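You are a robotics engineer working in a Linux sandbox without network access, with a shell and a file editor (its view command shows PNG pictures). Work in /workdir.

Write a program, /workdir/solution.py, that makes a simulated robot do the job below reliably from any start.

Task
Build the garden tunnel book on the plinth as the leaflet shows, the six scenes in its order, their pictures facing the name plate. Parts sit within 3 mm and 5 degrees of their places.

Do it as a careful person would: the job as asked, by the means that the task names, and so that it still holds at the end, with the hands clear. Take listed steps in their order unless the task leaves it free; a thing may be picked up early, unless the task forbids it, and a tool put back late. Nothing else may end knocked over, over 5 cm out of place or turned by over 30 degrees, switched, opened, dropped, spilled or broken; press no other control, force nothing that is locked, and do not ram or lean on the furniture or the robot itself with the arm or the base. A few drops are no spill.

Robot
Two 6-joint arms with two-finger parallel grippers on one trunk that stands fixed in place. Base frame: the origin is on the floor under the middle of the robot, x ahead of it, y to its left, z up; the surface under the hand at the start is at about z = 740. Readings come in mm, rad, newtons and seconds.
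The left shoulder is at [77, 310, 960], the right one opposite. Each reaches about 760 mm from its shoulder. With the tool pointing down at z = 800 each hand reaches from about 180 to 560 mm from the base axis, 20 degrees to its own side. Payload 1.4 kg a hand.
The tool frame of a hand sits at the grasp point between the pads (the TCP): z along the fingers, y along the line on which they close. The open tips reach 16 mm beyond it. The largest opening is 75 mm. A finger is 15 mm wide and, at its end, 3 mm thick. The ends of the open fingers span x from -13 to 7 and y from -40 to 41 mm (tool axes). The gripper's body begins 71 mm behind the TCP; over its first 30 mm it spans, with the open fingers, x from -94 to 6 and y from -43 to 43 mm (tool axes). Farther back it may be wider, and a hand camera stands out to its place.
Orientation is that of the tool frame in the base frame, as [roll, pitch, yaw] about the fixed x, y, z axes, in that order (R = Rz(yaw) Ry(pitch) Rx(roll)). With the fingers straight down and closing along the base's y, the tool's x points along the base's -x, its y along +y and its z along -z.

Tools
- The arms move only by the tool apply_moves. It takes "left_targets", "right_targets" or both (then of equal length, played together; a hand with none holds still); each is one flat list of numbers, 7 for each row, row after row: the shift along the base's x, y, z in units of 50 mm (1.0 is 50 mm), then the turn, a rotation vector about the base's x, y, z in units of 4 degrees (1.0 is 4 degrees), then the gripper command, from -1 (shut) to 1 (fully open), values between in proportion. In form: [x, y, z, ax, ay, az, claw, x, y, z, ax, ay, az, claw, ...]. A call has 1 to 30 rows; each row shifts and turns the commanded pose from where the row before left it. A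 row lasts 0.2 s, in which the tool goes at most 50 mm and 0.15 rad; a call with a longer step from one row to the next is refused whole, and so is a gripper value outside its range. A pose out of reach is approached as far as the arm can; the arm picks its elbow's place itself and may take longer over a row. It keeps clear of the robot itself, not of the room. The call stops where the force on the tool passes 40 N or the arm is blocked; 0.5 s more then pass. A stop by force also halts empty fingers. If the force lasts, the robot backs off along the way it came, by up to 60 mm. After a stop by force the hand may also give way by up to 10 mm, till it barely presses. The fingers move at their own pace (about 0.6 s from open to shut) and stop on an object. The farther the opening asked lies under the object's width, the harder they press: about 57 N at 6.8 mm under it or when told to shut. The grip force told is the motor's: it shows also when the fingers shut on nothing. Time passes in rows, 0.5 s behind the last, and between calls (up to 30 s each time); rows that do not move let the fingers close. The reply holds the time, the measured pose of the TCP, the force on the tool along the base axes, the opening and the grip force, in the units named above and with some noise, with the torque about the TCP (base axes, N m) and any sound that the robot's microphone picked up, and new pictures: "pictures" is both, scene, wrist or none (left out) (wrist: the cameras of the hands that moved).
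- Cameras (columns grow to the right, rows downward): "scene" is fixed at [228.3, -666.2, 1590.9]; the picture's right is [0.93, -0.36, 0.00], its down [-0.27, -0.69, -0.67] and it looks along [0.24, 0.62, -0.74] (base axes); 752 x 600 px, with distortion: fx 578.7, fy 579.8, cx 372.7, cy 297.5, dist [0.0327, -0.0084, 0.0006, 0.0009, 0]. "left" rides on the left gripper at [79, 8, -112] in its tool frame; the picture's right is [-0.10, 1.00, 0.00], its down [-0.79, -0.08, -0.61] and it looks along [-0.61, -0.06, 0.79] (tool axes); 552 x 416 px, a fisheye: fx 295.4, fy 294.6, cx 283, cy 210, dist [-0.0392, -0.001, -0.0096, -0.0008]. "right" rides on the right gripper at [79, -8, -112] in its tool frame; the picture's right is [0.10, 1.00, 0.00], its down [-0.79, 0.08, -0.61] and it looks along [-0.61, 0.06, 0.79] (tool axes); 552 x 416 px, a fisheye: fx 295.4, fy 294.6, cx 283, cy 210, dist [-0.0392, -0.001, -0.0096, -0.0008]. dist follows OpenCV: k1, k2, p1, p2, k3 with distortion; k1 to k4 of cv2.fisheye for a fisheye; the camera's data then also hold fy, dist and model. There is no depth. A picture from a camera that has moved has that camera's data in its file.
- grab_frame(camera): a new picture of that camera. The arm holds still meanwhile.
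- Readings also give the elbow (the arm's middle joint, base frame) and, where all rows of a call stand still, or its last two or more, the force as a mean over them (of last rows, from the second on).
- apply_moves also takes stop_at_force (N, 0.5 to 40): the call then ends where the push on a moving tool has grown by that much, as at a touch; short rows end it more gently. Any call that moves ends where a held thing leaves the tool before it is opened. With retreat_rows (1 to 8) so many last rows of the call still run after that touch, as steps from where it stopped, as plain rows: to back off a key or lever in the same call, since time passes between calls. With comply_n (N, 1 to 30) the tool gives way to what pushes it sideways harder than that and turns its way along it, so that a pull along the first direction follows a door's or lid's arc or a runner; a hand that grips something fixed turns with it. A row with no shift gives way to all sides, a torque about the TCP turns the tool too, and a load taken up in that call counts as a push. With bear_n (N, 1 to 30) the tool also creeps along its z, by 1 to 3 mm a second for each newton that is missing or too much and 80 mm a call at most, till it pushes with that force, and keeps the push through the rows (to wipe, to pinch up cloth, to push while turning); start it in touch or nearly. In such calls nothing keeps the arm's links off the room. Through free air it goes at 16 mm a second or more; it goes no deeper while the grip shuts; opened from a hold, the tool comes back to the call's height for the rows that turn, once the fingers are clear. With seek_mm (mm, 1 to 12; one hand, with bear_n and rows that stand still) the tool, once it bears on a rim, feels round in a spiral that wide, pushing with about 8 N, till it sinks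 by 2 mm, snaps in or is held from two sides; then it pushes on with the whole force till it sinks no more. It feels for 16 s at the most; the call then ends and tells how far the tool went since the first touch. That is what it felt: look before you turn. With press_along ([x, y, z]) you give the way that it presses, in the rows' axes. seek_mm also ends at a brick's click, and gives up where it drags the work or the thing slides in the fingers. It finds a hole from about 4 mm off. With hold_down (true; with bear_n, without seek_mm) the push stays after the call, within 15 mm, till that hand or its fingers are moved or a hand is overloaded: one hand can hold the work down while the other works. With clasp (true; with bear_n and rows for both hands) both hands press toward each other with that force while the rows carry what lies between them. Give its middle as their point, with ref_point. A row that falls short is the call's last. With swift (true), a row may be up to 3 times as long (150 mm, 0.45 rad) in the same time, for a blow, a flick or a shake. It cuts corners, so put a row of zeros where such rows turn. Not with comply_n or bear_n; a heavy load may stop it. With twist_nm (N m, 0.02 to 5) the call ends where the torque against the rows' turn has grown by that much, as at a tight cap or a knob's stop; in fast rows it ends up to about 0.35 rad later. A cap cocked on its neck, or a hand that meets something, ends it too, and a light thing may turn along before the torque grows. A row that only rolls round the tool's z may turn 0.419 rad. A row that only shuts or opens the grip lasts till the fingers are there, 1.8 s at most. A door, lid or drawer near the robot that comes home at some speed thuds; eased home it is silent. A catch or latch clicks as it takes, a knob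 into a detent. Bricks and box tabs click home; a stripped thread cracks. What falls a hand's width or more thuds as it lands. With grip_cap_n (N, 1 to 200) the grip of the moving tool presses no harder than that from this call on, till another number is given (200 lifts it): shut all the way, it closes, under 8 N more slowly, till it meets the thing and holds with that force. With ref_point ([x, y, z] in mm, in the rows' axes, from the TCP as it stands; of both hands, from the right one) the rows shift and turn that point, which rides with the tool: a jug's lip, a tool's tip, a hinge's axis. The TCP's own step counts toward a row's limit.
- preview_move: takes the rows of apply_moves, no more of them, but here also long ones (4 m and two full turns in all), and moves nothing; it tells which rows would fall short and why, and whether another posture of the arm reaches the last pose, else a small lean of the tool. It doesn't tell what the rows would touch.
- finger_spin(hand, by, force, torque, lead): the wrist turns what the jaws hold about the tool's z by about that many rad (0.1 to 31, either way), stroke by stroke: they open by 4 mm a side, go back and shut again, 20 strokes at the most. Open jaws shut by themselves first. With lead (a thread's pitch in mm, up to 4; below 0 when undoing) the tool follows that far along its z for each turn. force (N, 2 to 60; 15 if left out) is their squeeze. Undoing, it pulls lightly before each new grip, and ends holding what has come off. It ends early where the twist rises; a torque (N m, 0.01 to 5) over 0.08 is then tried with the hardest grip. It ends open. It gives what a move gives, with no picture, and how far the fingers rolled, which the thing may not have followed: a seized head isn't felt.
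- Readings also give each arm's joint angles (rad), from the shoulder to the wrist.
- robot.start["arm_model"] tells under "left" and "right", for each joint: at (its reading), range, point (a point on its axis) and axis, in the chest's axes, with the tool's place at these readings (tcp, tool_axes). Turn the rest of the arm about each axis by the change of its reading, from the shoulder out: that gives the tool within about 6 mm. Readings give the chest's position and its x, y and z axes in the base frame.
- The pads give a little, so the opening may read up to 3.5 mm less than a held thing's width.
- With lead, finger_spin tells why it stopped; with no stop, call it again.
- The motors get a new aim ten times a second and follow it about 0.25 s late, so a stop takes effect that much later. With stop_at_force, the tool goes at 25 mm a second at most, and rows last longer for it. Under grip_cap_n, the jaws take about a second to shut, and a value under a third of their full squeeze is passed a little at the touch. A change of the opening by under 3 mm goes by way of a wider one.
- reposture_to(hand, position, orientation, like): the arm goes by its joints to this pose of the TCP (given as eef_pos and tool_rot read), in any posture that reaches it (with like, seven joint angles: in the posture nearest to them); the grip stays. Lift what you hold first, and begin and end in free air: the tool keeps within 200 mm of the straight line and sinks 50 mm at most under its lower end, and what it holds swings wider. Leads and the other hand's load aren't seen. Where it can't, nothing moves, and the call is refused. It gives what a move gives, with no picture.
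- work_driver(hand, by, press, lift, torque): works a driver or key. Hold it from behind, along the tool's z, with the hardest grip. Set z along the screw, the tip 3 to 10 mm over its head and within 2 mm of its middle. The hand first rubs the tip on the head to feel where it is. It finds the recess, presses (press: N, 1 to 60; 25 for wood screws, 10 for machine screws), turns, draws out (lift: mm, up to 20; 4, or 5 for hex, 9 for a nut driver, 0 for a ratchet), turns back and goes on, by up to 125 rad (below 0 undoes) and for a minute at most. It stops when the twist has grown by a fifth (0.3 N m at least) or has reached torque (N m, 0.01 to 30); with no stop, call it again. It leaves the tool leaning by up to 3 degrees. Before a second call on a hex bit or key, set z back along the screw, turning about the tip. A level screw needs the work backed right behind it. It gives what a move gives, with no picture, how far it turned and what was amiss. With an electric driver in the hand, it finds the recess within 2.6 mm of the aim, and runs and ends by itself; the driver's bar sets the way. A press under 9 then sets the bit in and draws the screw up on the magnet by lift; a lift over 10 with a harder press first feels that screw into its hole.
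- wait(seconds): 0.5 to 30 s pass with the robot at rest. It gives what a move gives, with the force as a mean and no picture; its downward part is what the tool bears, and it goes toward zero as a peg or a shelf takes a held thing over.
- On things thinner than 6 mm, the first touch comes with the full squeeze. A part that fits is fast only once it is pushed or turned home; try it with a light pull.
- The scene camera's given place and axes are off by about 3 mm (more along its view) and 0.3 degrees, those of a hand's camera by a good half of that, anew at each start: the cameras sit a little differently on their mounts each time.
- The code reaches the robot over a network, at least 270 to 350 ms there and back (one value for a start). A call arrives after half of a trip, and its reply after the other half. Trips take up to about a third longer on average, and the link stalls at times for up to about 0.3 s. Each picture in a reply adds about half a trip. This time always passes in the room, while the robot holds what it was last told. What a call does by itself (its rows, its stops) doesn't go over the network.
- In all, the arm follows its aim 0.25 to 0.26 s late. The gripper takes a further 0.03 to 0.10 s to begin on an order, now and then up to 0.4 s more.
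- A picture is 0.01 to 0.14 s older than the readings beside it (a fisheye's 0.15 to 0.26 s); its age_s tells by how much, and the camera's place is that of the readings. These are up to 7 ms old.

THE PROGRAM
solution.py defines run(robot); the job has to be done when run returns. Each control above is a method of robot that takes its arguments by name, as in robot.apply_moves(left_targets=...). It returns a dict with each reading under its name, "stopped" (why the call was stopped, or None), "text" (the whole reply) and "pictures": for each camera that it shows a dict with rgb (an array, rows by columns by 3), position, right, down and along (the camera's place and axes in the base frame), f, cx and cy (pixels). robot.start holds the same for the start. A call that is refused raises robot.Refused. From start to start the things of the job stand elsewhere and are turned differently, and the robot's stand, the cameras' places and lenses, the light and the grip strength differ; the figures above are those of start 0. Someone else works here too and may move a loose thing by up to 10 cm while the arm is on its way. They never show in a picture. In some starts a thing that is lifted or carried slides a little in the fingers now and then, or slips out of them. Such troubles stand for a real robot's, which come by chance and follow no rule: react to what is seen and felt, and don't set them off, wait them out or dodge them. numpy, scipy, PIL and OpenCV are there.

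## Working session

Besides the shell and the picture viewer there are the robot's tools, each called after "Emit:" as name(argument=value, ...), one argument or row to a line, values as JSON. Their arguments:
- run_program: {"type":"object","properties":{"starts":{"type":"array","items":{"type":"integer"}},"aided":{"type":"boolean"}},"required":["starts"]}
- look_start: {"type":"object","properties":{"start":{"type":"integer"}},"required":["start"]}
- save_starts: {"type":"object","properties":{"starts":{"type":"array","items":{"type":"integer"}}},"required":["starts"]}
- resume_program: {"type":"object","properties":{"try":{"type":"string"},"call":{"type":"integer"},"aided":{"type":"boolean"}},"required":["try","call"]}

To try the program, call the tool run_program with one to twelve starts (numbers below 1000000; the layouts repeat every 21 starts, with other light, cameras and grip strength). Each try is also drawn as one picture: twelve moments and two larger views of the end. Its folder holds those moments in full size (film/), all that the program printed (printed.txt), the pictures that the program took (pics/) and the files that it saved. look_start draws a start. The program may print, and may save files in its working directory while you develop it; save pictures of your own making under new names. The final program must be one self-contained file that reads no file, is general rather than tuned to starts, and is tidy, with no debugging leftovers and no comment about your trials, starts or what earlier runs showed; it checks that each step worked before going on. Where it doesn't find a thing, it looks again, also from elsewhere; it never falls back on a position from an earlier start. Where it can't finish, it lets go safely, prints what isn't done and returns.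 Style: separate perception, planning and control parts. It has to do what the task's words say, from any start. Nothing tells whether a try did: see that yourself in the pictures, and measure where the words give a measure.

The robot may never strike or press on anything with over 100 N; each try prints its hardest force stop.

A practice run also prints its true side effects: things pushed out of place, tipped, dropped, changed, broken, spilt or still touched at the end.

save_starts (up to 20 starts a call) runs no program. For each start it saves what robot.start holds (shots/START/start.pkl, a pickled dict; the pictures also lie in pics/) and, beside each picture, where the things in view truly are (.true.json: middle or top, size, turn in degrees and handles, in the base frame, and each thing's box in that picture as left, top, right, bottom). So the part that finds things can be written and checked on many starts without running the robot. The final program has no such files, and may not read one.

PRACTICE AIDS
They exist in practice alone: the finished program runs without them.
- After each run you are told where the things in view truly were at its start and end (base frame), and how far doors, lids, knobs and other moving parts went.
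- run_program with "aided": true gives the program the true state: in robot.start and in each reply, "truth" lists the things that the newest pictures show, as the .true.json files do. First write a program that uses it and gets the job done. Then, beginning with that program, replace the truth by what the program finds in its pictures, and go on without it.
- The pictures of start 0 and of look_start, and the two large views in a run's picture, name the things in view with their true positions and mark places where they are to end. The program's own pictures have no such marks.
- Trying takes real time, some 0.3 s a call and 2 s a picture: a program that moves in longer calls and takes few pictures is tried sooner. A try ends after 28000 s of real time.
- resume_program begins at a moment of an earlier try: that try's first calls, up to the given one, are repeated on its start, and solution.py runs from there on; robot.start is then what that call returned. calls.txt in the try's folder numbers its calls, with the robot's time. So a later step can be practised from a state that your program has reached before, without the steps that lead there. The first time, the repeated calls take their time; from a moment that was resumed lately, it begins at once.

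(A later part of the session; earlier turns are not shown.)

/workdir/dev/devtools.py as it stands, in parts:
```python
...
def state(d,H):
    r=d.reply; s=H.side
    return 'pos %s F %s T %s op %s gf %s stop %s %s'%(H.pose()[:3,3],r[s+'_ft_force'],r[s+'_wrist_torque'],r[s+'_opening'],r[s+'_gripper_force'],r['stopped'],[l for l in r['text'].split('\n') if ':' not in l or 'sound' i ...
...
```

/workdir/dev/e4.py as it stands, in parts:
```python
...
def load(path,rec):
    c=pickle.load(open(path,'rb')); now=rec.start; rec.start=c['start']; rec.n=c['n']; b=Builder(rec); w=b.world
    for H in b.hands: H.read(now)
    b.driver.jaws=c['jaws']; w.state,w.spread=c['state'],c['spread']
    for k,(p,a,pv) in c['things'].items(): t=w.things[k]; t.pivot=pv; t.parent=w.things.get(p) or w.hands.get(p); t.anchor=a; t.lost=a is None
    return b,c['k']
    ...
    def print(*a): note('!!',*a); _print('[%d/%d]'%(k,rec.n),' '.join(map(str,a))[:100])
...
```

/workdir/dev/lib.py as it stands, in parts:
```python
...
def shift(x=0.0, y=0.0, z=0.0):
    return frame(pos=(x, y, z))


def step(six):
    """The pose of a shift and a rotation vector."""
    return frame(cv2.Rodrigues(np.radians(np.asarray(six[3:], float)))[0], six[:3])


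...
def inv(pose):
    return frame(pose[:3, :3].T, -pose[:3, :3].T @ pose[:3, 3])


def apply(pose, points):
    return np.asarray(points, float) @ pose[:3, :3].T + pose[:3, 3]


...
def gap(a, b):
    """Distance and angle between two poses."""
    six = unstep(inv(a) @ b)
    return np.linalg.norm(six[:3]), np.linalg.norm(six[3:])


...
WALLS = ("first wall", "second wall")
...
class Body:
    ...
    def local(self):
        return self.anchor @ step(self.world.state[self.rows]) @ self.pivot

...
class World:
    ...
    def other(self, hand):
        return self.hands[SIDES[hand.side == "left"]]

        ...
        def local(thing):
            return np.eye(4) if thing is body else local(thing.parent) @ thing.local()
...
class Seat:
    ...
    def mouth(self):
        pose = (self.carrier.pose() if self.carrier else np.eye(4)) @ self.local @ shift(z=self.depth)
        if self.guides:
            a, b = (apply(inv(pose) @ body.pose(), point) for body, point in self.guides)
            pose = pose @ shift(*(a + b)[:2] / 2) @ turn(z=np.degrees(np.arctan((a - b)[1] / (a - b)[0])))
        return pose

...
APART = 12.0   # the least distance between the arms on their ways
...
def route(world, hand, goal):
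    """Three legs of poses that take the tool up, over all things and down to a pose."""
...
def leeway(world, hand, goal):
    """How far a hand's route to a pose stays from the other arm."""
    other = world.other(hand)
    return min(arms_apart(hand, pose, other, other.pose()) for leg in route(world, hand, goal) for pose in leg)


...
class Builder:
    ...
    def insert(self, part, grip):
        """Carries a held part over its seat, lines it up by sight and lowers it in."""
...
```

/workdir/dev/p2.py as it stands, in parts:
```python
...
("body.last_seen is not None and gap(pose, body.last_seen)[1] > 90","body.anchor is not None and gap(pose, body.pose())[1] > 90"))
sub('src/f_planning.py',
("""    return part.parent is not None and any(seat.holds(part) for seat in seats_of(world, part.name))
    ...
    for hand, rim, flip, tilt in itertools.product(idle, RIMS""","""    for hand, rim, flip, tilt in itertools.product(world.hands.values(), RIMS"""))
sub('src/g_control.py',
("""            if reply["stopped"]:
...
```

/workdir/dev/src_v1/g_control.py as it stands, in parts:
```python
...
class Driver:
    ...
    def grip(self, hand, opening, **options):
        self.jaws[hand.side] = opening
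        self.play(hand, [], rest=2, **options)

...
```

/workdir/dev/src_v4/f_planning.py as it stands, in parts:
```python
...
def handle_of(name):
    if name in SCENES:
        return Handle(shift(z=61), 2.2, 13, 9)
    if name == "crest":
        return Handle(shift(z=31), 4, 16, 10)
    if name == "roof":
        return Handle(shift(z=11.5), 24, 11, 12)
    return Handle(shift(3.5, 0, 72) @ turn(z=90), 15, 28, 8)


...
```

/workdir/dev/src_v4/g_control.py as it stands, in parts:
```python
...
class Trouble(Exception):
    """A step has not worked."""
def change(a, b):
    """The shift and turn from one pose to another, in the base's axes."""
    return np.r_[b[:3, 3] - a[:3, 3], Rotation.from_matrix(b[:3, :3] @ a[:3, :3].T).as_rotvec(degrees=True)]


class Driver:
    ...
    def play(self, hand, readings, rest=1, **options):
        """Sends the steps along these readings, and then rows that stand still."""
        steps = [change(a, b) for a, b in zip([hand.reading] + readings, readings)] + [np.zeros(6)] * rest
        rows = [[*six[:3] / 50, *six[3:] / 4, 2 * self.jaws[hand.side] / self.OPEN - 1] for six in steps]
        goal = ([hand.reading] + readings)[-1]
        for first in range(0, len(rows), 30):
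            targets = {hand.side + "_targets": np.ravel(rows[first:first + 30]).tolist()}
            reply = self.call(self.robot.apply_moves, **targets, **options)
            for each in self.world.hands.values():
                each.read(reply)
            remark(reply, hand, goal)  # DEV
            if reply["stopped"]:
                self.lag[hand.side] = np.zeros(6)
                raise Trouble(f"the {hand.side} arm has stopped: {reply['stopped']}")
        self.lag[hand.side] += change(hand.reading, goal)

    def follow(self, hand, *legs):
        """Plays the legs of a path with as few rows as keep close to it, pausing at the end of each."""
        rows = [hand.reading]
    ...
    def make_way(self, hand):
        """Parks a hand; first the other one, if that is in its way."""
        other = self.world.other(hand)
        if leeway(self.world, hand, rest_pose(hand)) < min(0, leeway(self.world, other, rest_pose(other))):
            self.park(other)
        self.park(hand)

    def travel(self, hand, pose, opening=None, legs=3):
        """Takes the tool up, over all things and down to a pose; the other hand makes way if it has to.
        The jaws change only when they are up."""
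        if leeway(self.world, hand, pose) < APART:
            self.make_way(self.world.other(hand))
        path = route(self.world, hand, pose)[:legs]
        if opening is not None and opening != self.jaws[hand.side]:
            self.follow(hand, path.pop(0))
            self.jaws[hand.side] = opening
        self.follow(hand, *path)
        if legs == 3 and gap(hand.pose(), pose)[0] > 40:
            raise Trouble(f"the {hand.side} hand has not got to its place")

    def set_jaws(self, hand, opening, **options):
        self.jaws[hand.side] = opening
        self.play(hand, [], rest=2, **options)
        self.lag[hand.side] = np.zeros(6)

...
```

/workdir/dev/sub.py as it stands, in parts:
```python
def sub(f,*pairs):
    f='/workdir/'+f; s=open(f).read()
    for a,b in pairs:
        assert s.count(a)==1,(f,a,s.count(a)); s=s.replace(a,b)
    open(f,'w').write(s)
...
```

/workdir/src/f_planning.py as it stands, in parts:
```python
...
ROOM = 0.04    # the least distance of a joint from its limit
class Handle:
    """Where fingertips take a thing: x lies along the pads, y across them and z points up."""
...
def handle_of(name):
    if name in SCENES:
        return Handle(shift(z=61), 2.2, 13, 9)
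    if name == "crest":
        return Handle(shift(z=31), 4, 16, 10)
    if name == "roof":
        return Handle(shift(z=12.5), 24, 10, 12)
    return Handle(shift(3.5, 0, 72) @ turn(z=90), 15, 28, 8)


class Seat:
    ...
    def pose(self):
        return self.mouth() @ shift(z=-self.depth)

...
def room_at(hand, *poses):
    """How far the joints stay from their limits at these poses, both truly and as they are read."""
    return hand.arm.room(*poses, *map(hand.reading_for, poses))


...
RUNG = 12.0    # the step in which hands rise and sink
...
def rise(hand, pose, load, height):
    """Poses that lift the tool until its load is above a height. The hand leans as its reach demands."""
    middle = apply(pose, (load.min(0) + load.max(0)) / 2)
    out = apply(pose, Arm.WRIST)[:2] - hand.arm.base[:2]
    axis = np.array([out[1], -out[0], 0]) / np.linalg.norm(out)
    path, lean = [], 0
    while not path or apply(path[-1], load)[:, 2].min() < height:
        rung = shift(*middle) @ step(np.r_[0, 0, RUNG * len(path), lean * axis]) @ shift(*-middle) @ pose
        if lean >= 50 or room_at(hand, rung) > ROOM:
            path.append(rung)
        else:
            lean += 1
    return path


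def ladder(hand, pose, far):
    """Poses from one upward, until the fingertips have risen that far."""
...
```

```bash
cd /workdir && cat dev/t31.py; cat > dev/t40.py <<'E'
import pickle,glob,numpy as np,os
np.set_printoptions(precision=1,suppress=True,linewidth=200)
for d in sorted(glob.glob('/workdir/runs/01[0-9]_*')):
    if not os.path.exists(d+'/log.pkl'): continue
    L=pickle.load(open(d+'/log.pkl','rb')); prev={}
    for tag,r in L[1:]:
        if r['call']!='apply_moves': continue
        for s in ('left','right'):
            if s+'_targets' not in r['kw']: continue
            jaw=r['kw'][s+'_targets'][-1]; op=r[s+'_opening']; p=prev.get(s)
            if p and p['jaw']==-1 and jaw==-1 and p['op']-op>.9:
                print(d[-11:],'step',tag,'call',r['n'],s,'op',p['op'],'->',op,'gf',p['gf'],'->',r[s+'_gripper_force'],'dt since shut %.1f'%(r['time_s']-p['t0']),'from',p['pos'],'to',np.array(r[s+'_eef_pos']),'rise since shut %.0f'%(r[s+'_eef_pos'][2]-p['z0']),'rows',len(r['kw'][s+'_targets'])//7,(r['stopped'] or '')[:18])
            same=p and p['jaw']==-1 and jaw==-1
            prev[s]=dict(jaw=jaw,op=op,gf=r[s+'_gripper_force'],pos=np.array(r[s+'_eef_pos']),t0=p['t0'] if same else r['time_s'],z0=p['z0'] if same else r[s+'_eef_pos'][2])
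E
python dev/t40.py; for n in 015 016 017; do python dev/t31.py $n | cut -c1-200; done
```

```text
import sys,glob,re,numpy as np
np.set_printoptions(precision=1,suppress=True,linewidth=200)
for f in sorted(glob.glob('/workdir/runs/%s_*/notes.txt'%sys.argv[1])):
    cur=None; rows=[]
    for l in open(f):
        if l.startswith('take'): cur=[l.split(' flip')[0][5:],[],None,0]; rows.append(cur)
        if 'in hand' in l: cur[1].append(np.array(l.split('in hand [')[1].split(']')[0].split(),float))
        if l.startswith('  seated'): cur[2]=l.split()[1:4]
    print(f.split('/')[-2])
    for n,H,s,_ in rows:
        if H:
            H=np.array(H); big=np.abs(H[:,[0,2]]).max()>2.6 or np.abs(H[:,3:]).max()>2.5
            if big or len(sys.argv)>2: print('   ',n,len(H),H[0],H[-1],s)
014_start64 step 11 call 280 right op 23.5 -> 0.0 gf 30.3 -> 0.1 dt since shut 11.2 from [ 452.8 -285.1  789.1] to [ 424.  -197.1  904.6] rise since shut 134 rows 19 stopped in row 9 (
015_start84 step 11 call 287 right op 23.5 -> 0.0 gf 27.6 -> 43.5 dt since shut 5.6 from [ 462.5 -380.5  790.5] to [ 471.4 -322.5  911.5] rise since shut 139 rows 20 stopped in row 9 (
015_start88 step 1 call 23 left op 16.7 -> 0.0 gf 50.0 -> 36.5 dt since shut 4.1 from [408.4  59.9 774.6] to [336.3  52.  781.9] rise since shut 11 rows 13 stopped in row 9 (
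015_start88 step 3 call 55 left op 14.4 -> 7.4 gf 29.4 -> 27.8 dt since shut 3.1 from [543.  318.3 840.2] to [543.4 319.1 854.2] rise since shut 21 rows 2 
015_start90 step 4 call 71 left op 14.4 -> 7.4 gf 29.3 -> 27.3 dt since shut 15.3 from [523.2 427.9 855.2] to [354.1 -34.9 869.9] rise since shut 33 rows 29 
015_start91 step 11 call 282 right op 23.5 -> 0.0 gf 27.1 -> 40.6 dt since shut 11.2 from [ 513.3 -295.2  791.1] to [ 483.5 -234.7  908.9] rise since shut 137 rows 23 stopped in row 9 (
016_start92 step 3 call 41 left op 14.5 -> 7.5 gf 27.6 -> 26.6 dt since shut 2.9 from [540.2 358.  840.8] to [540.8 358.1 854. ] rise since shut 20 rows 2 
016_start92 step 4 call 75 left op 15.1 -> 14.2 gf 0.2 -> 29.3 dt since shut 12.1 from [553.9 410.7 852. ] to [546.5 408.8 970.3] rise since shut 136 rows 5 
017_start93 step 4 call 73 left op 14.4 -> 0.0 gf 30.8 -> 46.2 dt since shut 12.5 from [547.5 421.9 852.8] to [543.5 420.9 971.4] rise since shut 137 rows 5 stopped in row 5 (
015_start80
    blue left 5 [-2.4 -0.1  0.8  0.2 -0.   0.1] [-2.7 -0.   1.5  0.3  0.3  0.1] ['0.86', '0.40', '0.48']
    crest right 6 [ 2.2 -0.1  2.9  0.2  0.7 -0.1] [ 2.5 -0.2  3.2  0.1  0.8  0. ] ['0.74', '0.16', '-0.13']
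015_start81
015_start82
    first wall left 7 [ 0.7 -0.1  4.2  0.7 -0.   0.2] [ 0.5 -0.1  4.4  0.1 -0.3  0.1] ['0.87', '0.31', '-0.01']
    blue left 5 [ 1.6  0.2  3.8  0.1  0.1 -0. ] [ 1.4  0.1  4.3  0.   0.4 -0. ] ['0.81', '0.72', '0.54']
    yellow left 5 [ 1.2  0.1  1.9  0.1 -0.1  0. ] [ 1.2  0.1  2.7  0.1 -0.2 -0. ] ['0.84', '0.61', '0.00']
    green left 7 [ 0.9  0.1  3.4  0.3 -0.3 -0. ] [ 1.   0.1  4.   0.1 -0.4 -0.1] ['0.88', '0.64', '0.00']
    pink left 5 [ 2.2  0.1  2.3  0.  -0.1  0. ] [ 2.1  0.   3.1 -0.1 -0.1  0. ] ['0.85', '0.57', '0.00']
    cream right 4 [ 0.8  0.  -4.9 -0.1  0.4 -0.3] [ 1.3  0.  -4.4 -0.1 -0.6 -0.3] ['0.76', '1.04', '0.03']
015_start83
    second wall left 5 [ 0.4 -0.2  2.4  0.7  0.6  0.4] [ 0.5 -0.3  2.5  0.4  0.5  0.5] ['0.71', '0.38', '0.29']
    pink left 5 [-0.4 -0.1  3.   0.2  0.1 -0. ] [-0.2 -0.1  3.1  0.1  0.  -0. ] ['0.74', '0.30', '0.71']
    crest right 5 [ 1.8  0.   2.9  0.6  0.8 -0.1] [ 1.9 -0.   2.9  0.4  0.9 -0.1] ['0.76', '0.06', '-0.29']
015_start84
    green left 7 [ 0.8  0.   3.6  0.  -0.1 -0. ] [ 0.7  0.   4.   0.1 -0.2 -0. ] ['0.84', '0.75', '0.00']
    roof right 5 [ 0.1 -0.  -4.7 -0.1  0.9 -0.2] [ 0.1 -0.  -4.7 -0.   0.9 -0.2] ['0.77', '0.34', '0.04']
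    crest right 5 [ 2.4  0.   3.3  0.4 -0.2 -0. ] [ 2.7 -0.1  3.4  0.3  0.1 -0. ] ['0.81', '0.22', '-0.11']
015_start85
    second wall left 7 [-0.7  0.   3.5  0.2  0.2 -0.1] [-0.6 -0.   3.4  0.1  0.2 -0.4] ['0.83', '0.40', '0.23']
    pink left 7 [ 1.8 -0.1  4.5  0.2 -0.2 -0. ] [ 1.9  0.   4.6  0.1 -0.2  0.1] ['0.83', '0.36', '0.34']
    cream right 5 [-2.6  0.1  1.  -0.1 -0.4 -0.2] [-2.6  0.   1.2 -0.3 -0.2 -0.1] ['0.78', '0.29', '0.00']
015_start86
    second wall left 8 [-0.6 -0.1  3.4  0.3  0.1  0.1] [-0.3 -0.   3.   0.2 -0.1  0.2] ['0.83', '0.69', '-0.00']
    blue left 7 [-0.7 -0.   4.9  0.1 -0.  -0.1] [-0.3 -0.2  4.6  0.  -0.1 -0.1] ['0.88', '0.23', '-0.03']
    yellow left 5 [-0.   0.2  2.6  0.6  0.2  0.3] [ 0.3 -0.   3.3  0.1  0.1  0. ] ['0.84', '0.35', '0.58']
015_start87
    crest right 6 [-0.3 -0.1  4.6  0.2 -0.  -0.3] [-0.2 -0.1  4.3  0.2  0.6 -0.4] ['0.76', '0.12', '-0.05']
015_start88
015_start89
    second wall left 6 [-1.3  0.1 -1.2  0.8 -3.2  0.2] [-1.1 -0.  -1.6  0.6 -2.8  0.2] ['0.83', '0.22', '0.63']
    green left 7 [-0.6  0.   4.6 -0.1 -0.2  0.1] [-0.4  0.1  5.  -0.  -0.5  0.1] ['0.85', '0.60', '0.00']
    pink left 5 [ 2.7  0.2  1.4 -0.   0.9 -0.1] [ 2.8  0.2  2.1 -0.   1.  -0.2] ['0.75', '0.43', '0.00']
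015_start90
    first wall left 5 [-0.6 -0.1  3.6  0.1 -0.1 -0.1] [-0.4 -0.1  3.6  0.1  0.  -0.1] ['0.87', '0.44', '0.62']
015_start91
    second wall left 6 [-1.8  0.1  3.4  0.7  0.2  0.2] [-1.6  0.   3.2  0.3  0.1  0.2] ['0.78', '0.44', '0.06']
    crest right 5 [ 1.6 -0.1  2.4  0.4  0.9 -0.1] [ 1.8 -0.1  2.6  0.4  1.1 -0.1] ['0.79', '0.12', '-0.19']
016_start100
    blue left 5 [ 2.8  0.1 -6.7  0.1  1.6 -0.1] [ 2.6  0.1 -6.5  0.   1.4 -0.1] ['1', '0.42', '0.68']
    yellow left 8 [-0.6 -0.1 -4.  -1.2  1.1 -0.1] [-0.6  0.1 -2.9  0.   1.1 -0.1] ['1', '0.58', '0.00']
    crest right 5 [ -0.9   0.4 -10.    0.5  -2.8   0.1] [-1.   0.4 -9.9  0.5 -3.   0.1] ['1', '0.03', '-0.13']
016_start81
    blue left 5 [ 0.4 -0.  -4.7  0.5 -0.3 -0.1] [ 0.7 -0.2 -4.5  0.1 -0.7 -0.2] ['1', '0.41', '0.17']
    yellow left 6 [-0.8  0.   4.1  0.2 -0.1  0. ] [-1.1 -0.1  2.7 -0.   0.3 -0.2] ['1', '0.69', '0.61']
    purple right 6 [ 1.2  0.1  2.5  0.  -0.5  0.1] [ 1.3  0.2  2.6 -0.  -0.8  0.2] ['1', '0.44', '0.00']
    pink left 5 [ 2.1 -0.   2.6  0.1 -0.1 -0.1] [ 2.2  0.   3.2 -0.1 -0.2  0. ] ['1', '0.75', '0.64']
016_start88
    first wall left 5 [-1.3  0.2 -3.3  1.5 -3.2  0.3] [-1.1  0.1 -3.5  1.4 -3.5  0.4] ['1', '0.25', '-0.07']
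    yellow left 5 [-1.5  0.1 -4.3 -0.1  0.6 -0. ] [-1.4 -0.  -3.7  0.   0.5  0. ] ['1', '0.61', '0.00']
    roof right 5 [-0.7  0.1 -3.7 -0.  -1.3 -0. ] [-0.8  0.1 -3.6 -0.  -1.4 -0.1] ['1', '0.61', '0.09']
016_start90
    first wall left 4 [-0.2  0.1  3.8  0.7  0.3  0. ] [-0.1 -0.   3.7  0.5  0.4  0. ] ['1', '0.47', '0.14']
    second wall left 5 [ 0.  -0.   2.8  0.3  0.1  0.2] [ 0.   0.   2.8  0.4 -0.1  0.3] ['1', '0.45', '-0.08']
    crest right 5 [-0.2  0.1 -3.3  0.3 -1.3  0. ] [-0.2  0.1 -3.4  0.2 -1.3  0.1] ['1', '0.16', '-0.16']
016_start92
    first wall left 5 [-1.4 -0.1 -2.8  0.4  0.6 -0. ] [-0.9 -0.1 -3.3  0.4  0.5 -0. ] ['1', '0.79', '0.01']
    second wall left 5 [-0.6  0.2 -9.7  1.6  0.7 -0.1] [ -0.3   0.2 -10.    1.8   0.6  -0.2] ['1', '0.62', '-0.36']
    purple right 6 [-0.9  0.3 -4.7  0.9  0.  -0.1] [-1.1  0.3 -4.8  0.8  0.8 -0.1] ['1', '0.38', '0.00']
    pink left 5 [ 0.4  0.   2.6  0.  -0.2  0. ] [ 0.4  0.1  3.1 -0.1 -0.4 -0. ] ['1', '0.58', '0.58']
016_start93
    second wall left 5 [-1.4  0.  -0.2  0.4 -2.   0.1] [-1.3  0.1 -0.6  0.7 -3.3  0.1] ['1', '0.24', '0.09']
    blue left 4 [ 1.  -0.   4.6 -0.1 -0.1 -0.1] [ 1.  -0.1  4.8  0.  -0.1 -0.1] ['1', '0.30', '0.06']
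    yellow left 5 [-0.7 -0.1 -5.8  0.  -0.2  0. ] [-0.7 -0.1 -5.6  0.  -0.1 -0. ] ['1', '0.52', '1.26']
    pink left 5 [ 0.6  0.   3.8 -0.   0.1  0.1] [ 0.5  0.1  4.2 -0.1 -0.1  0.1] ['1', '0.50', '0.90']
    crest right 5 [ 2.3 -0.1  3.8  0.2  0.1 -0.1] [ 2.2 -0.1  3.6  0.3  0.1 -0.1] ['1', '0.11', '-0.20']
016_start94
    first wall left 5 [ 0.4 -0.1  2.9 -0.2  0.  -0.1] [ 0.2 -0.2  3.2 -0.2 -0.2 -0.2] ['1', '0.70', '0.41']
    blue left 5 [ 0.1 -0.   2.7 -0.1 -0.  -0.1] [ 0.1 -0.1  2.6  0.   0.2 -0.1] ['1', '0.38', '0.60']
    pink left 5 [ 0.9  0.   4.8 -0.1 -0.5  0. ] [ 1.   0.   5.3  0.1 -0.4  0.1] ['1', '0.25', '0.50']
016_start95
    purple right 5 [-1.  -0.1  2.7  0.5  0.2 -0.4] [-0.9 -0.   2.6  0.4 -0.1 -0.4] ['1', '0.41', '0.10']
    pink left 7 [ 0.8  0.2  2.   0.6 -0.1 -0. ] [ 0.8  0.3  2.8  0.7  0.1 -0.1] ['1', '0.54', '0.00']
016_start96
    first wall left 5 [ 0.9  0.1  5.7  0.8 -0.4 -0. ] [ 1.   0.   5.5  0.6 -0.5  0. ] ['1', '0.55', '0.60']
    second wall left 8 [ 1.1  0.  -1.2  0.9 -2.   0. ] [ 1.3  0.  -0.4  0.8 -3.4  0. ] ['1', '0.81', '0.27']
    green left 5 [-1.3  0.1  2.6 -0.1  0.4  0. ] [-1.5  0.1  2.6 -0.1  0.1  0.1] ['1', '0.50', '0.59']
    purple right 7 [ 0.6  0.2  0.2  1.  -0.2  0. ] [ 0.7  0.1 -3.2  0.2  0.6 -0.1] ['1', '0.75', '0.92']
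    pink left 5 [ 2.8  0.1  1.   0.3 -0.1  0.2] [2.7 0.1 1.1 0.2 0.1 0.3] ['1', '0.34', '0.72']
016_start97
    first wall left 4 [-0.4  0.1  3.7  0.6 -0.1  0.2] [-0.2  0.   3.5  0.4 -0.1  0.4] ['1', '0.34', '0.01']
    blue left 6 [ 1.3  0.1  5.4  0.1 -0.4 -0.1] [ 1.3 -0.   6.2  0.   0.2  0. ] ['1', '0.33', '0.88']
    purple right 5 [-0.1  0.1  2.6 -0.1 -0.1 -0.2] [-0.   0.1  2.8 -0.1 -0.5 -0.1] ['1', '0.60', '0.10']
016_start98
    first wall left 4 [ 0.1 -0.   4.7  0.5 -0.  -0.2] [ 0.2 -0.1  4.5  0.3  0.2 -0.1] ['1', '0.42', '0.30']
    second wall left 5 [0.1 0.1 2.6 0.3 0.1 0.3] [0.2 0.  2.3 0.2 0.1 0.3] ['1', '0.27', '0.01']
    green left 6 [-0.6  0.1  3.2 -0.1  0.2  0.2] [-0.6  0.   3.2 -0.2  0.3  0.1] ['1', '0.81', '0.19']
    cream right 4 [-0.5 -0.2 -2.9 -0.3 -0.5 -0.5] [-0.3 -0.1 -3.1 -0.6 -1.  -0.5] ['1', '0.46', '0.20']
016_start99
    green left 5 [ 0.6  0.1 -4.1  0.3  1.4  0.1] [ 0.8  0.1 -3.4  0.2  1.1  0.2] ['1', '0.59', '0.00']
    crest right 5 [-0.6  0.1 -6.4  0.  -1.   0.2] [-0.9  0.2 -6.6  0.  -1.3  0.2] ['1', '0.15', '-0.26']
017_start80
017_start82
    first wall left 5 [ 1.2 -0.1  4.8  0.4 -0.2  0.3] [ 1.3 -0.1  4.7  0.4 -0.3  0.4] ['1', '0.14', '0.03']
    green left 5 [ 2.2  0.2  0.2 -0.3 -0.3 -0.1] [ 1.3 -0.1 -0.  -2.7 -0.6 -0.5] None
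017_start83
    blue left 5 [-1.1 -0.2  3.1  0.1 -0.1 -0. ] [-0.9 -0.4  3.3 -0.  -0.1 -0.1] ['1', '0.25', '0.40']
    yellow left 6 [ 0.5 -0.3  3.6  0.3 -0.4 -0.2] [ 1.4 -0.3  3.8  0.  -0.1 -0. ] ['1', '0.51', '0.64']
017_start85
    green left 6 [-0.3  0.2  3.1  0.9  0.2  0.2] [-0.2  0.3  2.7  0.6  0.3  0.5] ['1', '0.60', '0.25']
    purple right 7 [-2.  -0.1  3.3  0.   0.3  0.1] [-2.  -0.4  3.4 -1.7  0.1  0. ] None
017_start86
    second wall left 8 [0.1 0.  3.2 0.5 0.3 0.2] [-0.3 -0.   3.8  0.2  0.4  0.2] ['1', '0.45', '-0.23']
    yellow left 6 [-0.9 -0.   3.8  0.4  0.3 -0.2] [-1.2 -0.   4.3  0.5  0.1 -0.2] ['1', '0.38', '0.70']
017_start87
    second wall left 5 [-0.8 -0.1  2.9  0.3 -0.1  0.1] [-0.6 -0.1  2.6  0.3 -0.   0.2] ['1', '0.21', '0.39']
    green left 6 [ 0.5 -0.1  2.4 -0.8 -0.4  0.1] [ 0.2 -0.1  3.1 -0.2 -0.5  0.2] ['1', '0.78', '0.00']
    purple right 5 [-0.8  0.1  3.8 -0.2 -0.1 -0.4] [-0.4  0.1  3.7 -0.  -0.5 -0.3] ['1', '0.92', '0.00']
017_start89
    blue left 5 [-0.8  0.2  2.7  0.  -0.3 -0.1] [-0.9  0.1  3.1 -0.   0.1  0. ] ['1', '0.41', '1.06']
    yellow left 9 [-1.8  0.  -4.  -0.3  0.8 -0. ] [-2.   0.1 -4.3 -0.   0.3  0.1] ['1', '0.48', '0.00']
    purple right 5 [-0.7  0.2  2.6 -0.6  0.2 -0.2] [-0.2  0.3  2.8 -0.4  0.4 -0.3] ['1', '1.31', '-1.06']
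017_start93
```

```bash
cd /workdir && python - <<'E'
import sys; sys.path.insert(0,'dev')
from sub import *
sub('src/f_planning.py',("Handle(shift(z=12.5), 24, 10, 12)","Handle(shift(z=11.5), 24, 11, 12)"),
 ("Handle(shift(z=61), 2.2, 13, 9)","Handle(shift(z=58), 2.2, 16, 9)"),
 ("Handle(shift(z=31), 4, 16, 10)","Handle(shift(z=28), 4, 19, 10)"),
 ('''    path, lean = [], 0
    while not path or apply(path[-1], load)[:, 2].min() < height:
        rung = shift(*middle) @ step(np.r_[0, 0, RUNG * len(path), lean * axis]) @ shift(*-middle) @ pose
        if lean >= 50 or room_at(hand, rung) > ROOM:
            path.append(rung)
        else:
            lean += 1
    return path
''','''    path, lean = [], 0

    def rung(angle):
        return shift(*middle) @ step(np.r_[0, 0, RUNG * len(path), angle * axis]) @ shift(*-middle) @ pose

    while not path or apply(path[-1], load)[:, 2].min() < height:
        angles = lean + np.array(sorted(range(50, -51, -1), key=abs))
        lean = next((angle for angle in angles if room_at(hand, rung(angle)) > ROOM), lean)
        path.append(rung(lean))
    return path
'''))
sub('src/g_control.py',('''        goal = ([hand.reading] + readings)[-1]
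        for first in range(0, len(rows), 30):
''','''        goals = readings + (readings or [hand.reading])[-1:] * rest
        for first in range(0, len(rows), 30):
            goal = goals[:first + 30][-1]
'''),
('''                raise Trouble(f"the {hand.side} arm has stopped: {reply['stopped']}")
        self.lag[hand.side] += change(hand.reading, goal)
''','''                raise Trouble(f"the {hand.side} arm has stopped: {reply['stopped']}")
            self.lag[hand.side] += change(hand.reading, goal)
            if gap(hand.reading, goal)[0] > 45:
                raise Trouble(f"the {hand.side} hand has not got to its place")
'''),
('''        if legs == 3 and gap(hand.pose(), pose)[0] > 40:
            raise Trouble(f"the {hand.side} hand has not got to its place")
''',''))
E
grep -h "REPLY" runs/01[567]_*/notes.txt | python -c "
import sys,re,numpy as np
for l in sys.stdin:
    m=np.array(l.split('miss [')[1].split(']')[0].split(),float)
    if np.linalg.norm(m[:3])>22: print(l[:230].rstrip())
" | head -60; cat dev/t16.py
```

```text
   REPLY r t 345.90 F [-3.  -3.3 -2.3] miss [ 24.8 -45.2  26.5  -3.7   1.7 -29. ] op 1.30 [] None
   REPLY r t 459.50 F [3.3 3.2 0.9] miss [ 26.7 -44.5  24.   -2.9   0.8 -29.1] op 1.30 [] None
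   REPLY r t 351.30 F [ 4.4  2.8 -0.1] miss [ 18.6 -52.2  29.6  -8.2   0.2 -50.2] op 1.40 [] None
   REPLY l t 392.40 F [-5.  -0.1 -1.6] miss [-0.8 -4.2 37.8  0.  -2.1 -0.6] op 20.50 [] None
   REPLY r t 470.70 F [ 2.   1.9 -0.6] miss [ 27.6 -48.3  23.4  -0.6  -1.6 -45.1] op 1.10 [] None
   REPLY r t 540.00 F [-4.2 -1.1 -0.2] miss [-54.3  89.2  85.1  -1.6  -0.4  42.9] op 24.30 [] None
   REPLY r t 562.40 F [ 0.6  0.1 -1. ] miss [ 76.5 -74.1  14.1  -0.7  -1.7 -68.9] op 3.20 [] None
   REPLY l t 96.40 F [ 0.7 -0.2  0.9] miss [-1.   0.1 27.3  0.3  0.1  0.3] op 14.50 [] None
   REPLY r t 335.00 F [2.7 2.1 1.2] miss [ 17.2 -35.8  27.8  -3.   -0.  -25. ] op 0.90 [] None
   REPLY r t 445.00 F [-1.5 -1.6 -1.5] miss [ 20.3 -39.   23.7  -2.9   0.  -28.3] op 1.20 [] None
   REPLY r t 478.80 F [-0.4 -0.2 -0.5] miss [ 0.4  3.9 84.3  0.2  0.7  2. ] op 47.60 [] None
   REPLY r t 493.20 F [ 2.  -0.9 -0.4] miss [ 141.6 -330.5   19.     2.6   -4.2  -14.2] op 0.00 ['heard: thud', 'stopped in row 9 (right hand): the held thing left the tool; the commanded pose is now the measured one'] stopped in
   REPLY l t 183.80 F [ 1.6 -0.9  0.5] miss [-1.7  2.1 28.1 -0.4 -0.1  0.3] op 14.30 [] None
   REPLY l t 95.00 F [-3.6  3.2 -0.8] miss [ 1.3  1.6 28.3  0.1  0.1  0.1] op 14.40 [] None
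   REPLY r t 370.80 F [-1.8 -1.3 -1.7] miss [ 16.4 -48.4  28.4  -6.4   0.7 -41.1] op 1.30 [] None
   REPLY r t 483.40 F [-2.6 -2.1 -3.3] miss [ 24.9 -50.5  27.1  -5.1   0.6 -41.6] op 1.30 [] None
   REPLY l t 57.50 F [-1.5  0.2 -0.6] miss [56.1  5.7  6.9  0.2 -0.9 -0.5] op 0.00 ['stopped in row 9 (left hand): the held thing left the tool; the commanded pose is now the measured one'] stopped in row 9 (left hand): the held t
   REPLY l t 411.70 F [-5.7  0.2 -1.3] miss [-0.8 -2.9 38.3 -0.2 -2.3 -0.9] op 20.60 [] None
   REPLY r t 492.80 F [2.6 2.2 2.1] miss [ 26.4 -39.7  23.1  -1.    0.8 -44.2] op 0.90 [] None
   REPLY r t 576.20 F [4.2 0.1 1.2] miss [-6.   9.5 85.2  0.  -4.4  4.3] op 24.00 [] None
   REPLY r t 601.20 F [ 0.3  0.2 -0.6] miss [ 50.1 -35.2  14.3  -3.3  -0.2 -39.9] op 3.40 [] None
   REPLY r t 486.10 F [-4.1 -1.5 -1.4] miss [ 159.4 -241.5   20.8    4.1    8.2   93.4] op 0.00 ['heard: thud', 'stopped in row 9 (right hand): the held thing left the tool; the commanded pose is now the measured one'] stopped in
   REPLY r t 584.10 F [1.5 0.2 1. ] miss [-25.9  71.5  85.5  -1.9  -0.1  27.5] op 24.20 [] None
   REPLY r t 609.40 F [-1.5 -1.7 -0.8] miss [ 39.4 -33.3   3.5  -2.1   0.3 -27.4] op 3.10 [] None
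   REPLY r t 523.00 F [-5.5 -0.7 -1.6] miss [-1.7 -0.  86.7  0.4 -5.1  0.1] op 23.80 [] None
   REPLY l t 62.70 F [ 3.3  0.4 -9.3] miss [ 22.3  24.2   4.9   2.1   0.3 -10.3] op 16.70 [] None
   REPLY l t 81.00 F [0.1 0.  0.8] miss [ 2.5 -0.3 65.6 -0.1 -0.3  0.2] op 22.80 [] None
   REPLY l t 433.70 F [-5.9 -0.2 -1.9] miss [-13.4 -10.8  43.7  -1.6  -1.5  -9.9] op 20.40 [] None
   REPLY r t 602.40 F [-5.5  0.5 -1.9] miss [-33.2  57.   83.9  -2.   -4.   25.1] op 24.50 [] None
   REPLY r t 626.80 F [3.6 3.8 1.1] miss [ 52.5 -45.7   1.5  -1.    0.6 -40.2] op 3.40 [] None
   REPLY l t 391.10 F [-6.2  0.8 -2.1] miss [-0.4 -0.7 38.5 -0.1 -2.4 -0.5] op 20.50 [] None
   REPLY l t 403.80 F [-6.4 -0.1 -1.1] miss [ 0.8 -0.9 37.1  0.2 -1.4 -0.6] op 20.60 [] None
   REPLY r t 569.50 F [3.8 1.1 1.2] miss [-2.1  2.5 81.6  0.6 -4.7  0.1] op 24.00 [] None
   REPLY r t 417.60 F [-0.8 -0.3  1.5] miss [ 14.8  30.3  71.9 -22.4   8.2   5.7] op 20.50 ['right hand out of reach, approached as far as the arm can: row 23 (row 23: joint 4 at its end (1 is at the shoulder); short by 8.0 mm and
   REPLY r t 419.60 F [-0.6  1.5  0.5] miss [  14.    34.7   49.1  110.3   10.1 -118.6] op 20.50 ['right hand out of reach, approached as far as the arm can: row 1 (row 1: joint 4 at its end (1 is at the shoulder); short by 4.0 mm
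   REPLY r t 422.20 F [-1.7  0.8  0.9] miss [ -89.9    1.3   19.2   72.7   28.6 -111.6] op 20.50 [] None
   REPLY r t 438.90 F [4.  1.1 0.9] miss [-2.2  2.  34.3  0.8  0.3  0.5] op 20.50 [] None
   REPLY r t 400.60 F [-0.1 -0.1  1.4] miss [ 15.6  34.1  77.4 -25.4   4.4   5.5] op 19.80 ['right hand out of reach, approached as far as the arm can: row 22 (row 22: joint 4 at its end (1 is at the shoulder); short by 7.0 mm and
   REPLY r t 402.90 F [-0.7 -0.9  1.3] miss [   6.8   37.7   56.9  113.    14.4 -118.9] op 19.80 ['right hand out of reach, approached as far as the arm can: row 1 (row 1: joint 4 at its end (1 is at the shoulder); short by 4.0 mm
   REPLY r t 405.80 F [-0.8  0.   1.8] miss [ -95.2  -13.4   22.1   68.2   28.4 -112.8] op 19.80 [] None
   REPLY r t 423.80 F [ 1.6  0.8 -0.5] miss [-0.2 -0.9 32.7  0.6  0.5  0.4] op 19.80 [] None
   REPLY r t 448.00 F [-5.4 -1.2 -1.3] miss [ 1.4  1.6 38.5  0.3 -0.3  0.6] op 20.10 [] None
exec(open('/workdir/dev/D.py').read())
for k in range(int(sys.argv[1]),int(sys.argv[2])):
  for err in map(float,sys.argv[3:]):
    st,T=shot(k); w=truth_world(st,list(T.values())); P=w.things['plinth']; roof=w.things['roof']; t=time.time(); line='%d %+.0f '%(k,err)
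    for H in w.hands.values(): w.state[H.rows[3]]=err
    w.state=w.state.copy()
    for it in range(4):
        if within_reach(w): break
        path=plan_slide(w); dr=distance_to([roof],swept(P,path))
        if dr<8:
            g=plan_grip(w,roof,free_seats(w,roof,path)); line+='roof %s -> %s '%(g.name,unstep(g.seat.local)[[0,1,5]].round()); w.set_down(roof,g.seat.local)
        else:
            g,p=plan_drag(w,path); line+='drag %s n%d; '%(g and g.name,len(p))
            if not g: break
            w.set_down(P,p[-1])
    for n in Builder.ORDER:
        g=plan_grip(w,w.things[n],seats_of(w,n))
        if not g: line+=n+' NONE; '; break
        M=g.seat.mouth(); v=plan_watch(w,w.other(g.hand),M[:3,3]+(0,0,10),(M@g.handle.pose)[:3,1],[M@shift(z=z)@g.held for z in (-g.seat.depth,40)]); lean=g.tipped(w.things[n].pose())[1]; sl=g.tipped(M)[1]
        line+='%s %s%s%s; '%(n[:3],g.name,' /%d/%d'%(lean,sl) if lean or sl else '','' if v is not None else ' NOVIEW'); w.things[n].put(g.seat.carrier,g.seat.local,np.ones(6))
    print(line.replace('flip ','').replace('tilt ','').replace('left ','L').replace('right ','R'),'%.0fs'%(time.time()-t),flush=True)
```

```bash
cd /workdir && python - <<'E'
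import sys; sys.path.insert(0,'dev')
from sub import *
sub('src/g_control.py',('''            self.lag[hand.side] += change(hand.reading, goal)
            if gap(hand.reading, goal)[0] > 45:
                raise Trouble(f"the {hand.side} hand has not got to its place")
''','''            if gap(hand.reading, goal)[0] > 45:
                raise Trouble(f"the {hand.side} hand has not got to its place")
        self.lag[hand.side] += change(hand.reading, goals[-1])
'''))
E
cat > dev/cfg.py <<'E'
LAST=5
def SETUP(b,rec):
    rng=np.random.default_rng(int(abs(rec.start['left_eef_pos'][0]*1000+rec.start['right_eef_pos'][1]*10)))
    w=b.world; victim=WALLS[int(rng.integers(2))]; share=rng.choice([0,0,0,.1,.2,.3,.5]); state={'armed':True}
    insert=b.insert
    def insert2(part,grip):
        if part.name==victim and state['armed']:
            state['armed']=False; d=b.driver; H=grip.hand
            goal=grip.seat.mouth()@shift(z=14)@inv(part.local())
            if leeway(w,H,goal)<APART: d.make_way(w.other(H))
            up,over,_=route(w,H,goal); d.follow(H,up+over[:int(share*len(over))])
            print('INJECT drop',victim,share); d.set_jaws(H,17.5); d.set_jaws(H,0)
        insert(part,grip)
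    b.insert=insert2; b.TRIES=2
E
python dev/build.py dev/devtools.py dev/e4.py dev/cfg.py && (python dev/t16.py 0 11 0 > /tmp/a.txt & python dev/t16.py 11 21 0 > /tmp/b.txt; wait; cat /tmp/a.txt /tmp/b.txt | cut -c1-330)
```

```text
0 +0 drag L0 0 n12; fir L0 10; sec L0 10; blu L180 5 /7/0; yel L180 10; gre L180 10; pur R0 10; pin L180 5; cre R0 10; roo R180 10; cre R180 5 /9/0;  10s
1 +0 drag L0 0 n12; fir L0 10; sec L0 15; blu L0 10 /7/0; yel L0 10; gre L0 10; pur R180 10; pin L0 10; cre R0 -15; roo R180 10; cre R0 5 /5/0;  10s
2 +0 roof L0 10 -> [320. 240.  37.] drag R0 30 n12; fir L0 10; sec L0 10; blu L0 15 /8/0; yel L0 10; gre L0 10; pur R0 10; pin L0 20; cre R0 10; roo L0 10; cre R180 5 /5/0;  12s
3 +0 drag R180 20 n12; fir L0 10; sec L0 10; blu L180 5 /6/0; yel L180 10; gre L180 10; pur R0 10; pin L180 10; cre R0 5; roo R0 10; cre R180 5 /5/0;  9s
4 +0 drag L0 0 n12; fir L0 10; sec L0 10; blu L180 5 /8/0; yel L180 10; gre L180 10; pur R0 10; pin L180 10 /1/0; cre R0 10; roo R180 10; cre R180 5 /7/0;  10s
5 +0 drag L0 0 n12; fir L0 10; sec L0 15; blu L180 5 /5/0; yel L180 10; gre L180 10; pur R180 10; pin L180 10; cre R0 5 /7/0; roo R0 10; cre R0 10 /11/0;  10s
6 +0 drag L180 0 n12; fir L0 10; sec L0 10; blu L0 10 /5/0; yel L0 10; gre L0 10; pur R0 10; pin L0 10; cre R0 5 /3/0; roo R0 10; cre R0 10 /8/0;  10s
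7 +0 drag L180 0 n12; fir L0 10; sec L0 10; blu L0 10 /5/0; yel L0 10; gre L0 10; pur R0 10; pin L0 10; cre R0 5 /1/0; roo R0 10; cre R180 5 /8/0;  10s
8 +0 drag L180 0 n12; fir L0 10; sec L0 15; blu L0 10 /3/0; yel L0 10; gre L0 10; pur R180 10; pin L0 10; cre R0 -5 /4/0; roo R0 10; cre R0 5 /10/0;  10s
9 +0 drag L0 0 n12; fir L0 10; sec L0 15; blu L0 10 /8/0; yel L0 10; gre L0 10; pur R0 10; pin L0 10; cre R0 10; roo R0 10; cre R180 5 /7/0;  10s
10 +0 drag L0 0 n12; fir L0 10; sec L0 10; blu L0 15 /8/0; yel L0 10; gre L0 10; pur R0 10; pin L0 10 /1/0; cre R0 5; roo R0 10; cre R180 5 /5/0;  9s
11 +0 drag L180 10 n12; fir L0 10; sec L0 10; blu L180 5 /7/0; yel L180 10; gre L180 10; pur R180 5; pin L180 10; cre R0 5 /6/0; roo R0 10; cre R0 5 /7/0;  10s
12 +0 drag L180 0 n12; fir L0 10; sec L0 15; blu L0 10 /8/0; yel L0 10; gre L0 10; pur R0 10; pin L0 10; cre R0 5 /3/0; roo R180 10; cre R180 5 /10/0;  10s
13 +0 drag L0 0 n12; fir L0 10; sec L0 10; blu L180 10 /3/0; yel L180 10; gre L180 10; pur R0 10; pin L180 10; cre R0 5 /1/0; roo R180 10; cre R180 5 /8/0;  9s
14 +0 drag L180 0 n12; fir L0 10; sec L0 10; blu L180 10 /5/0; yel L180 10; gre L180 10; pur R0 10; pin L180 10; cre R0 5 /3/0; roo R0 10; cre R180 10 /7/0;  10s
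15 +0 drag L180 0 n12; fir L0 10; sec L0 20; blu L180 10 /2/0; yel L180 10; gre L180 10; pur R0 10; pin L180 10; cre R0 5 /7/0; roo R180 10; cre R0 10 /11/0;  11s
16 +0 drag L0 0 n12; fir L0 10; sec L0 10; blu L180 5 /9/0; yel L180 10; gre L180 10; pur R0 10; pin L180 5 /1/0; cre R0 5; roo R180 10; cre R0 10 /7/0;  11s
17 +0 drag L0 0 n12; fir L0 10; sec L0 15; blu L180 10 /5/0; yel L180 10; gre L180 10; pur R0 10; pin L180 10; cre R0 10; roo R0 10; cre R180 5 /8/0;  10s
18 +0 drag R0 0 n12; fir L0 10; sec L0 10; blu L0 10 /10/0; yel L0 10; gre L0 10; pur R0 10; pin L0 10 /2/0; cre R0 5 /3/0; roo R180 10; cre R180 5 /11/0;  11s
19 +0 drag L180 0 n12; fir L0 10; sec L0 10; blu L180 10 /7/0; yel L180 10; gre L180 10; pur R0 10; pin L180 10; cre R0 5 /2/0; roo R0 10; cre R0 5 /6/0;  9s
20 +0 drag L0 0 n12; fir L0 10; sec L0 10; blu L0 20 /9/0; yel L0 10; gre L0 10; pur R0 10; pin L0 10 /3/0; cre R0 5; roo R0 10; cre R180 5 /7/0;  12s
```

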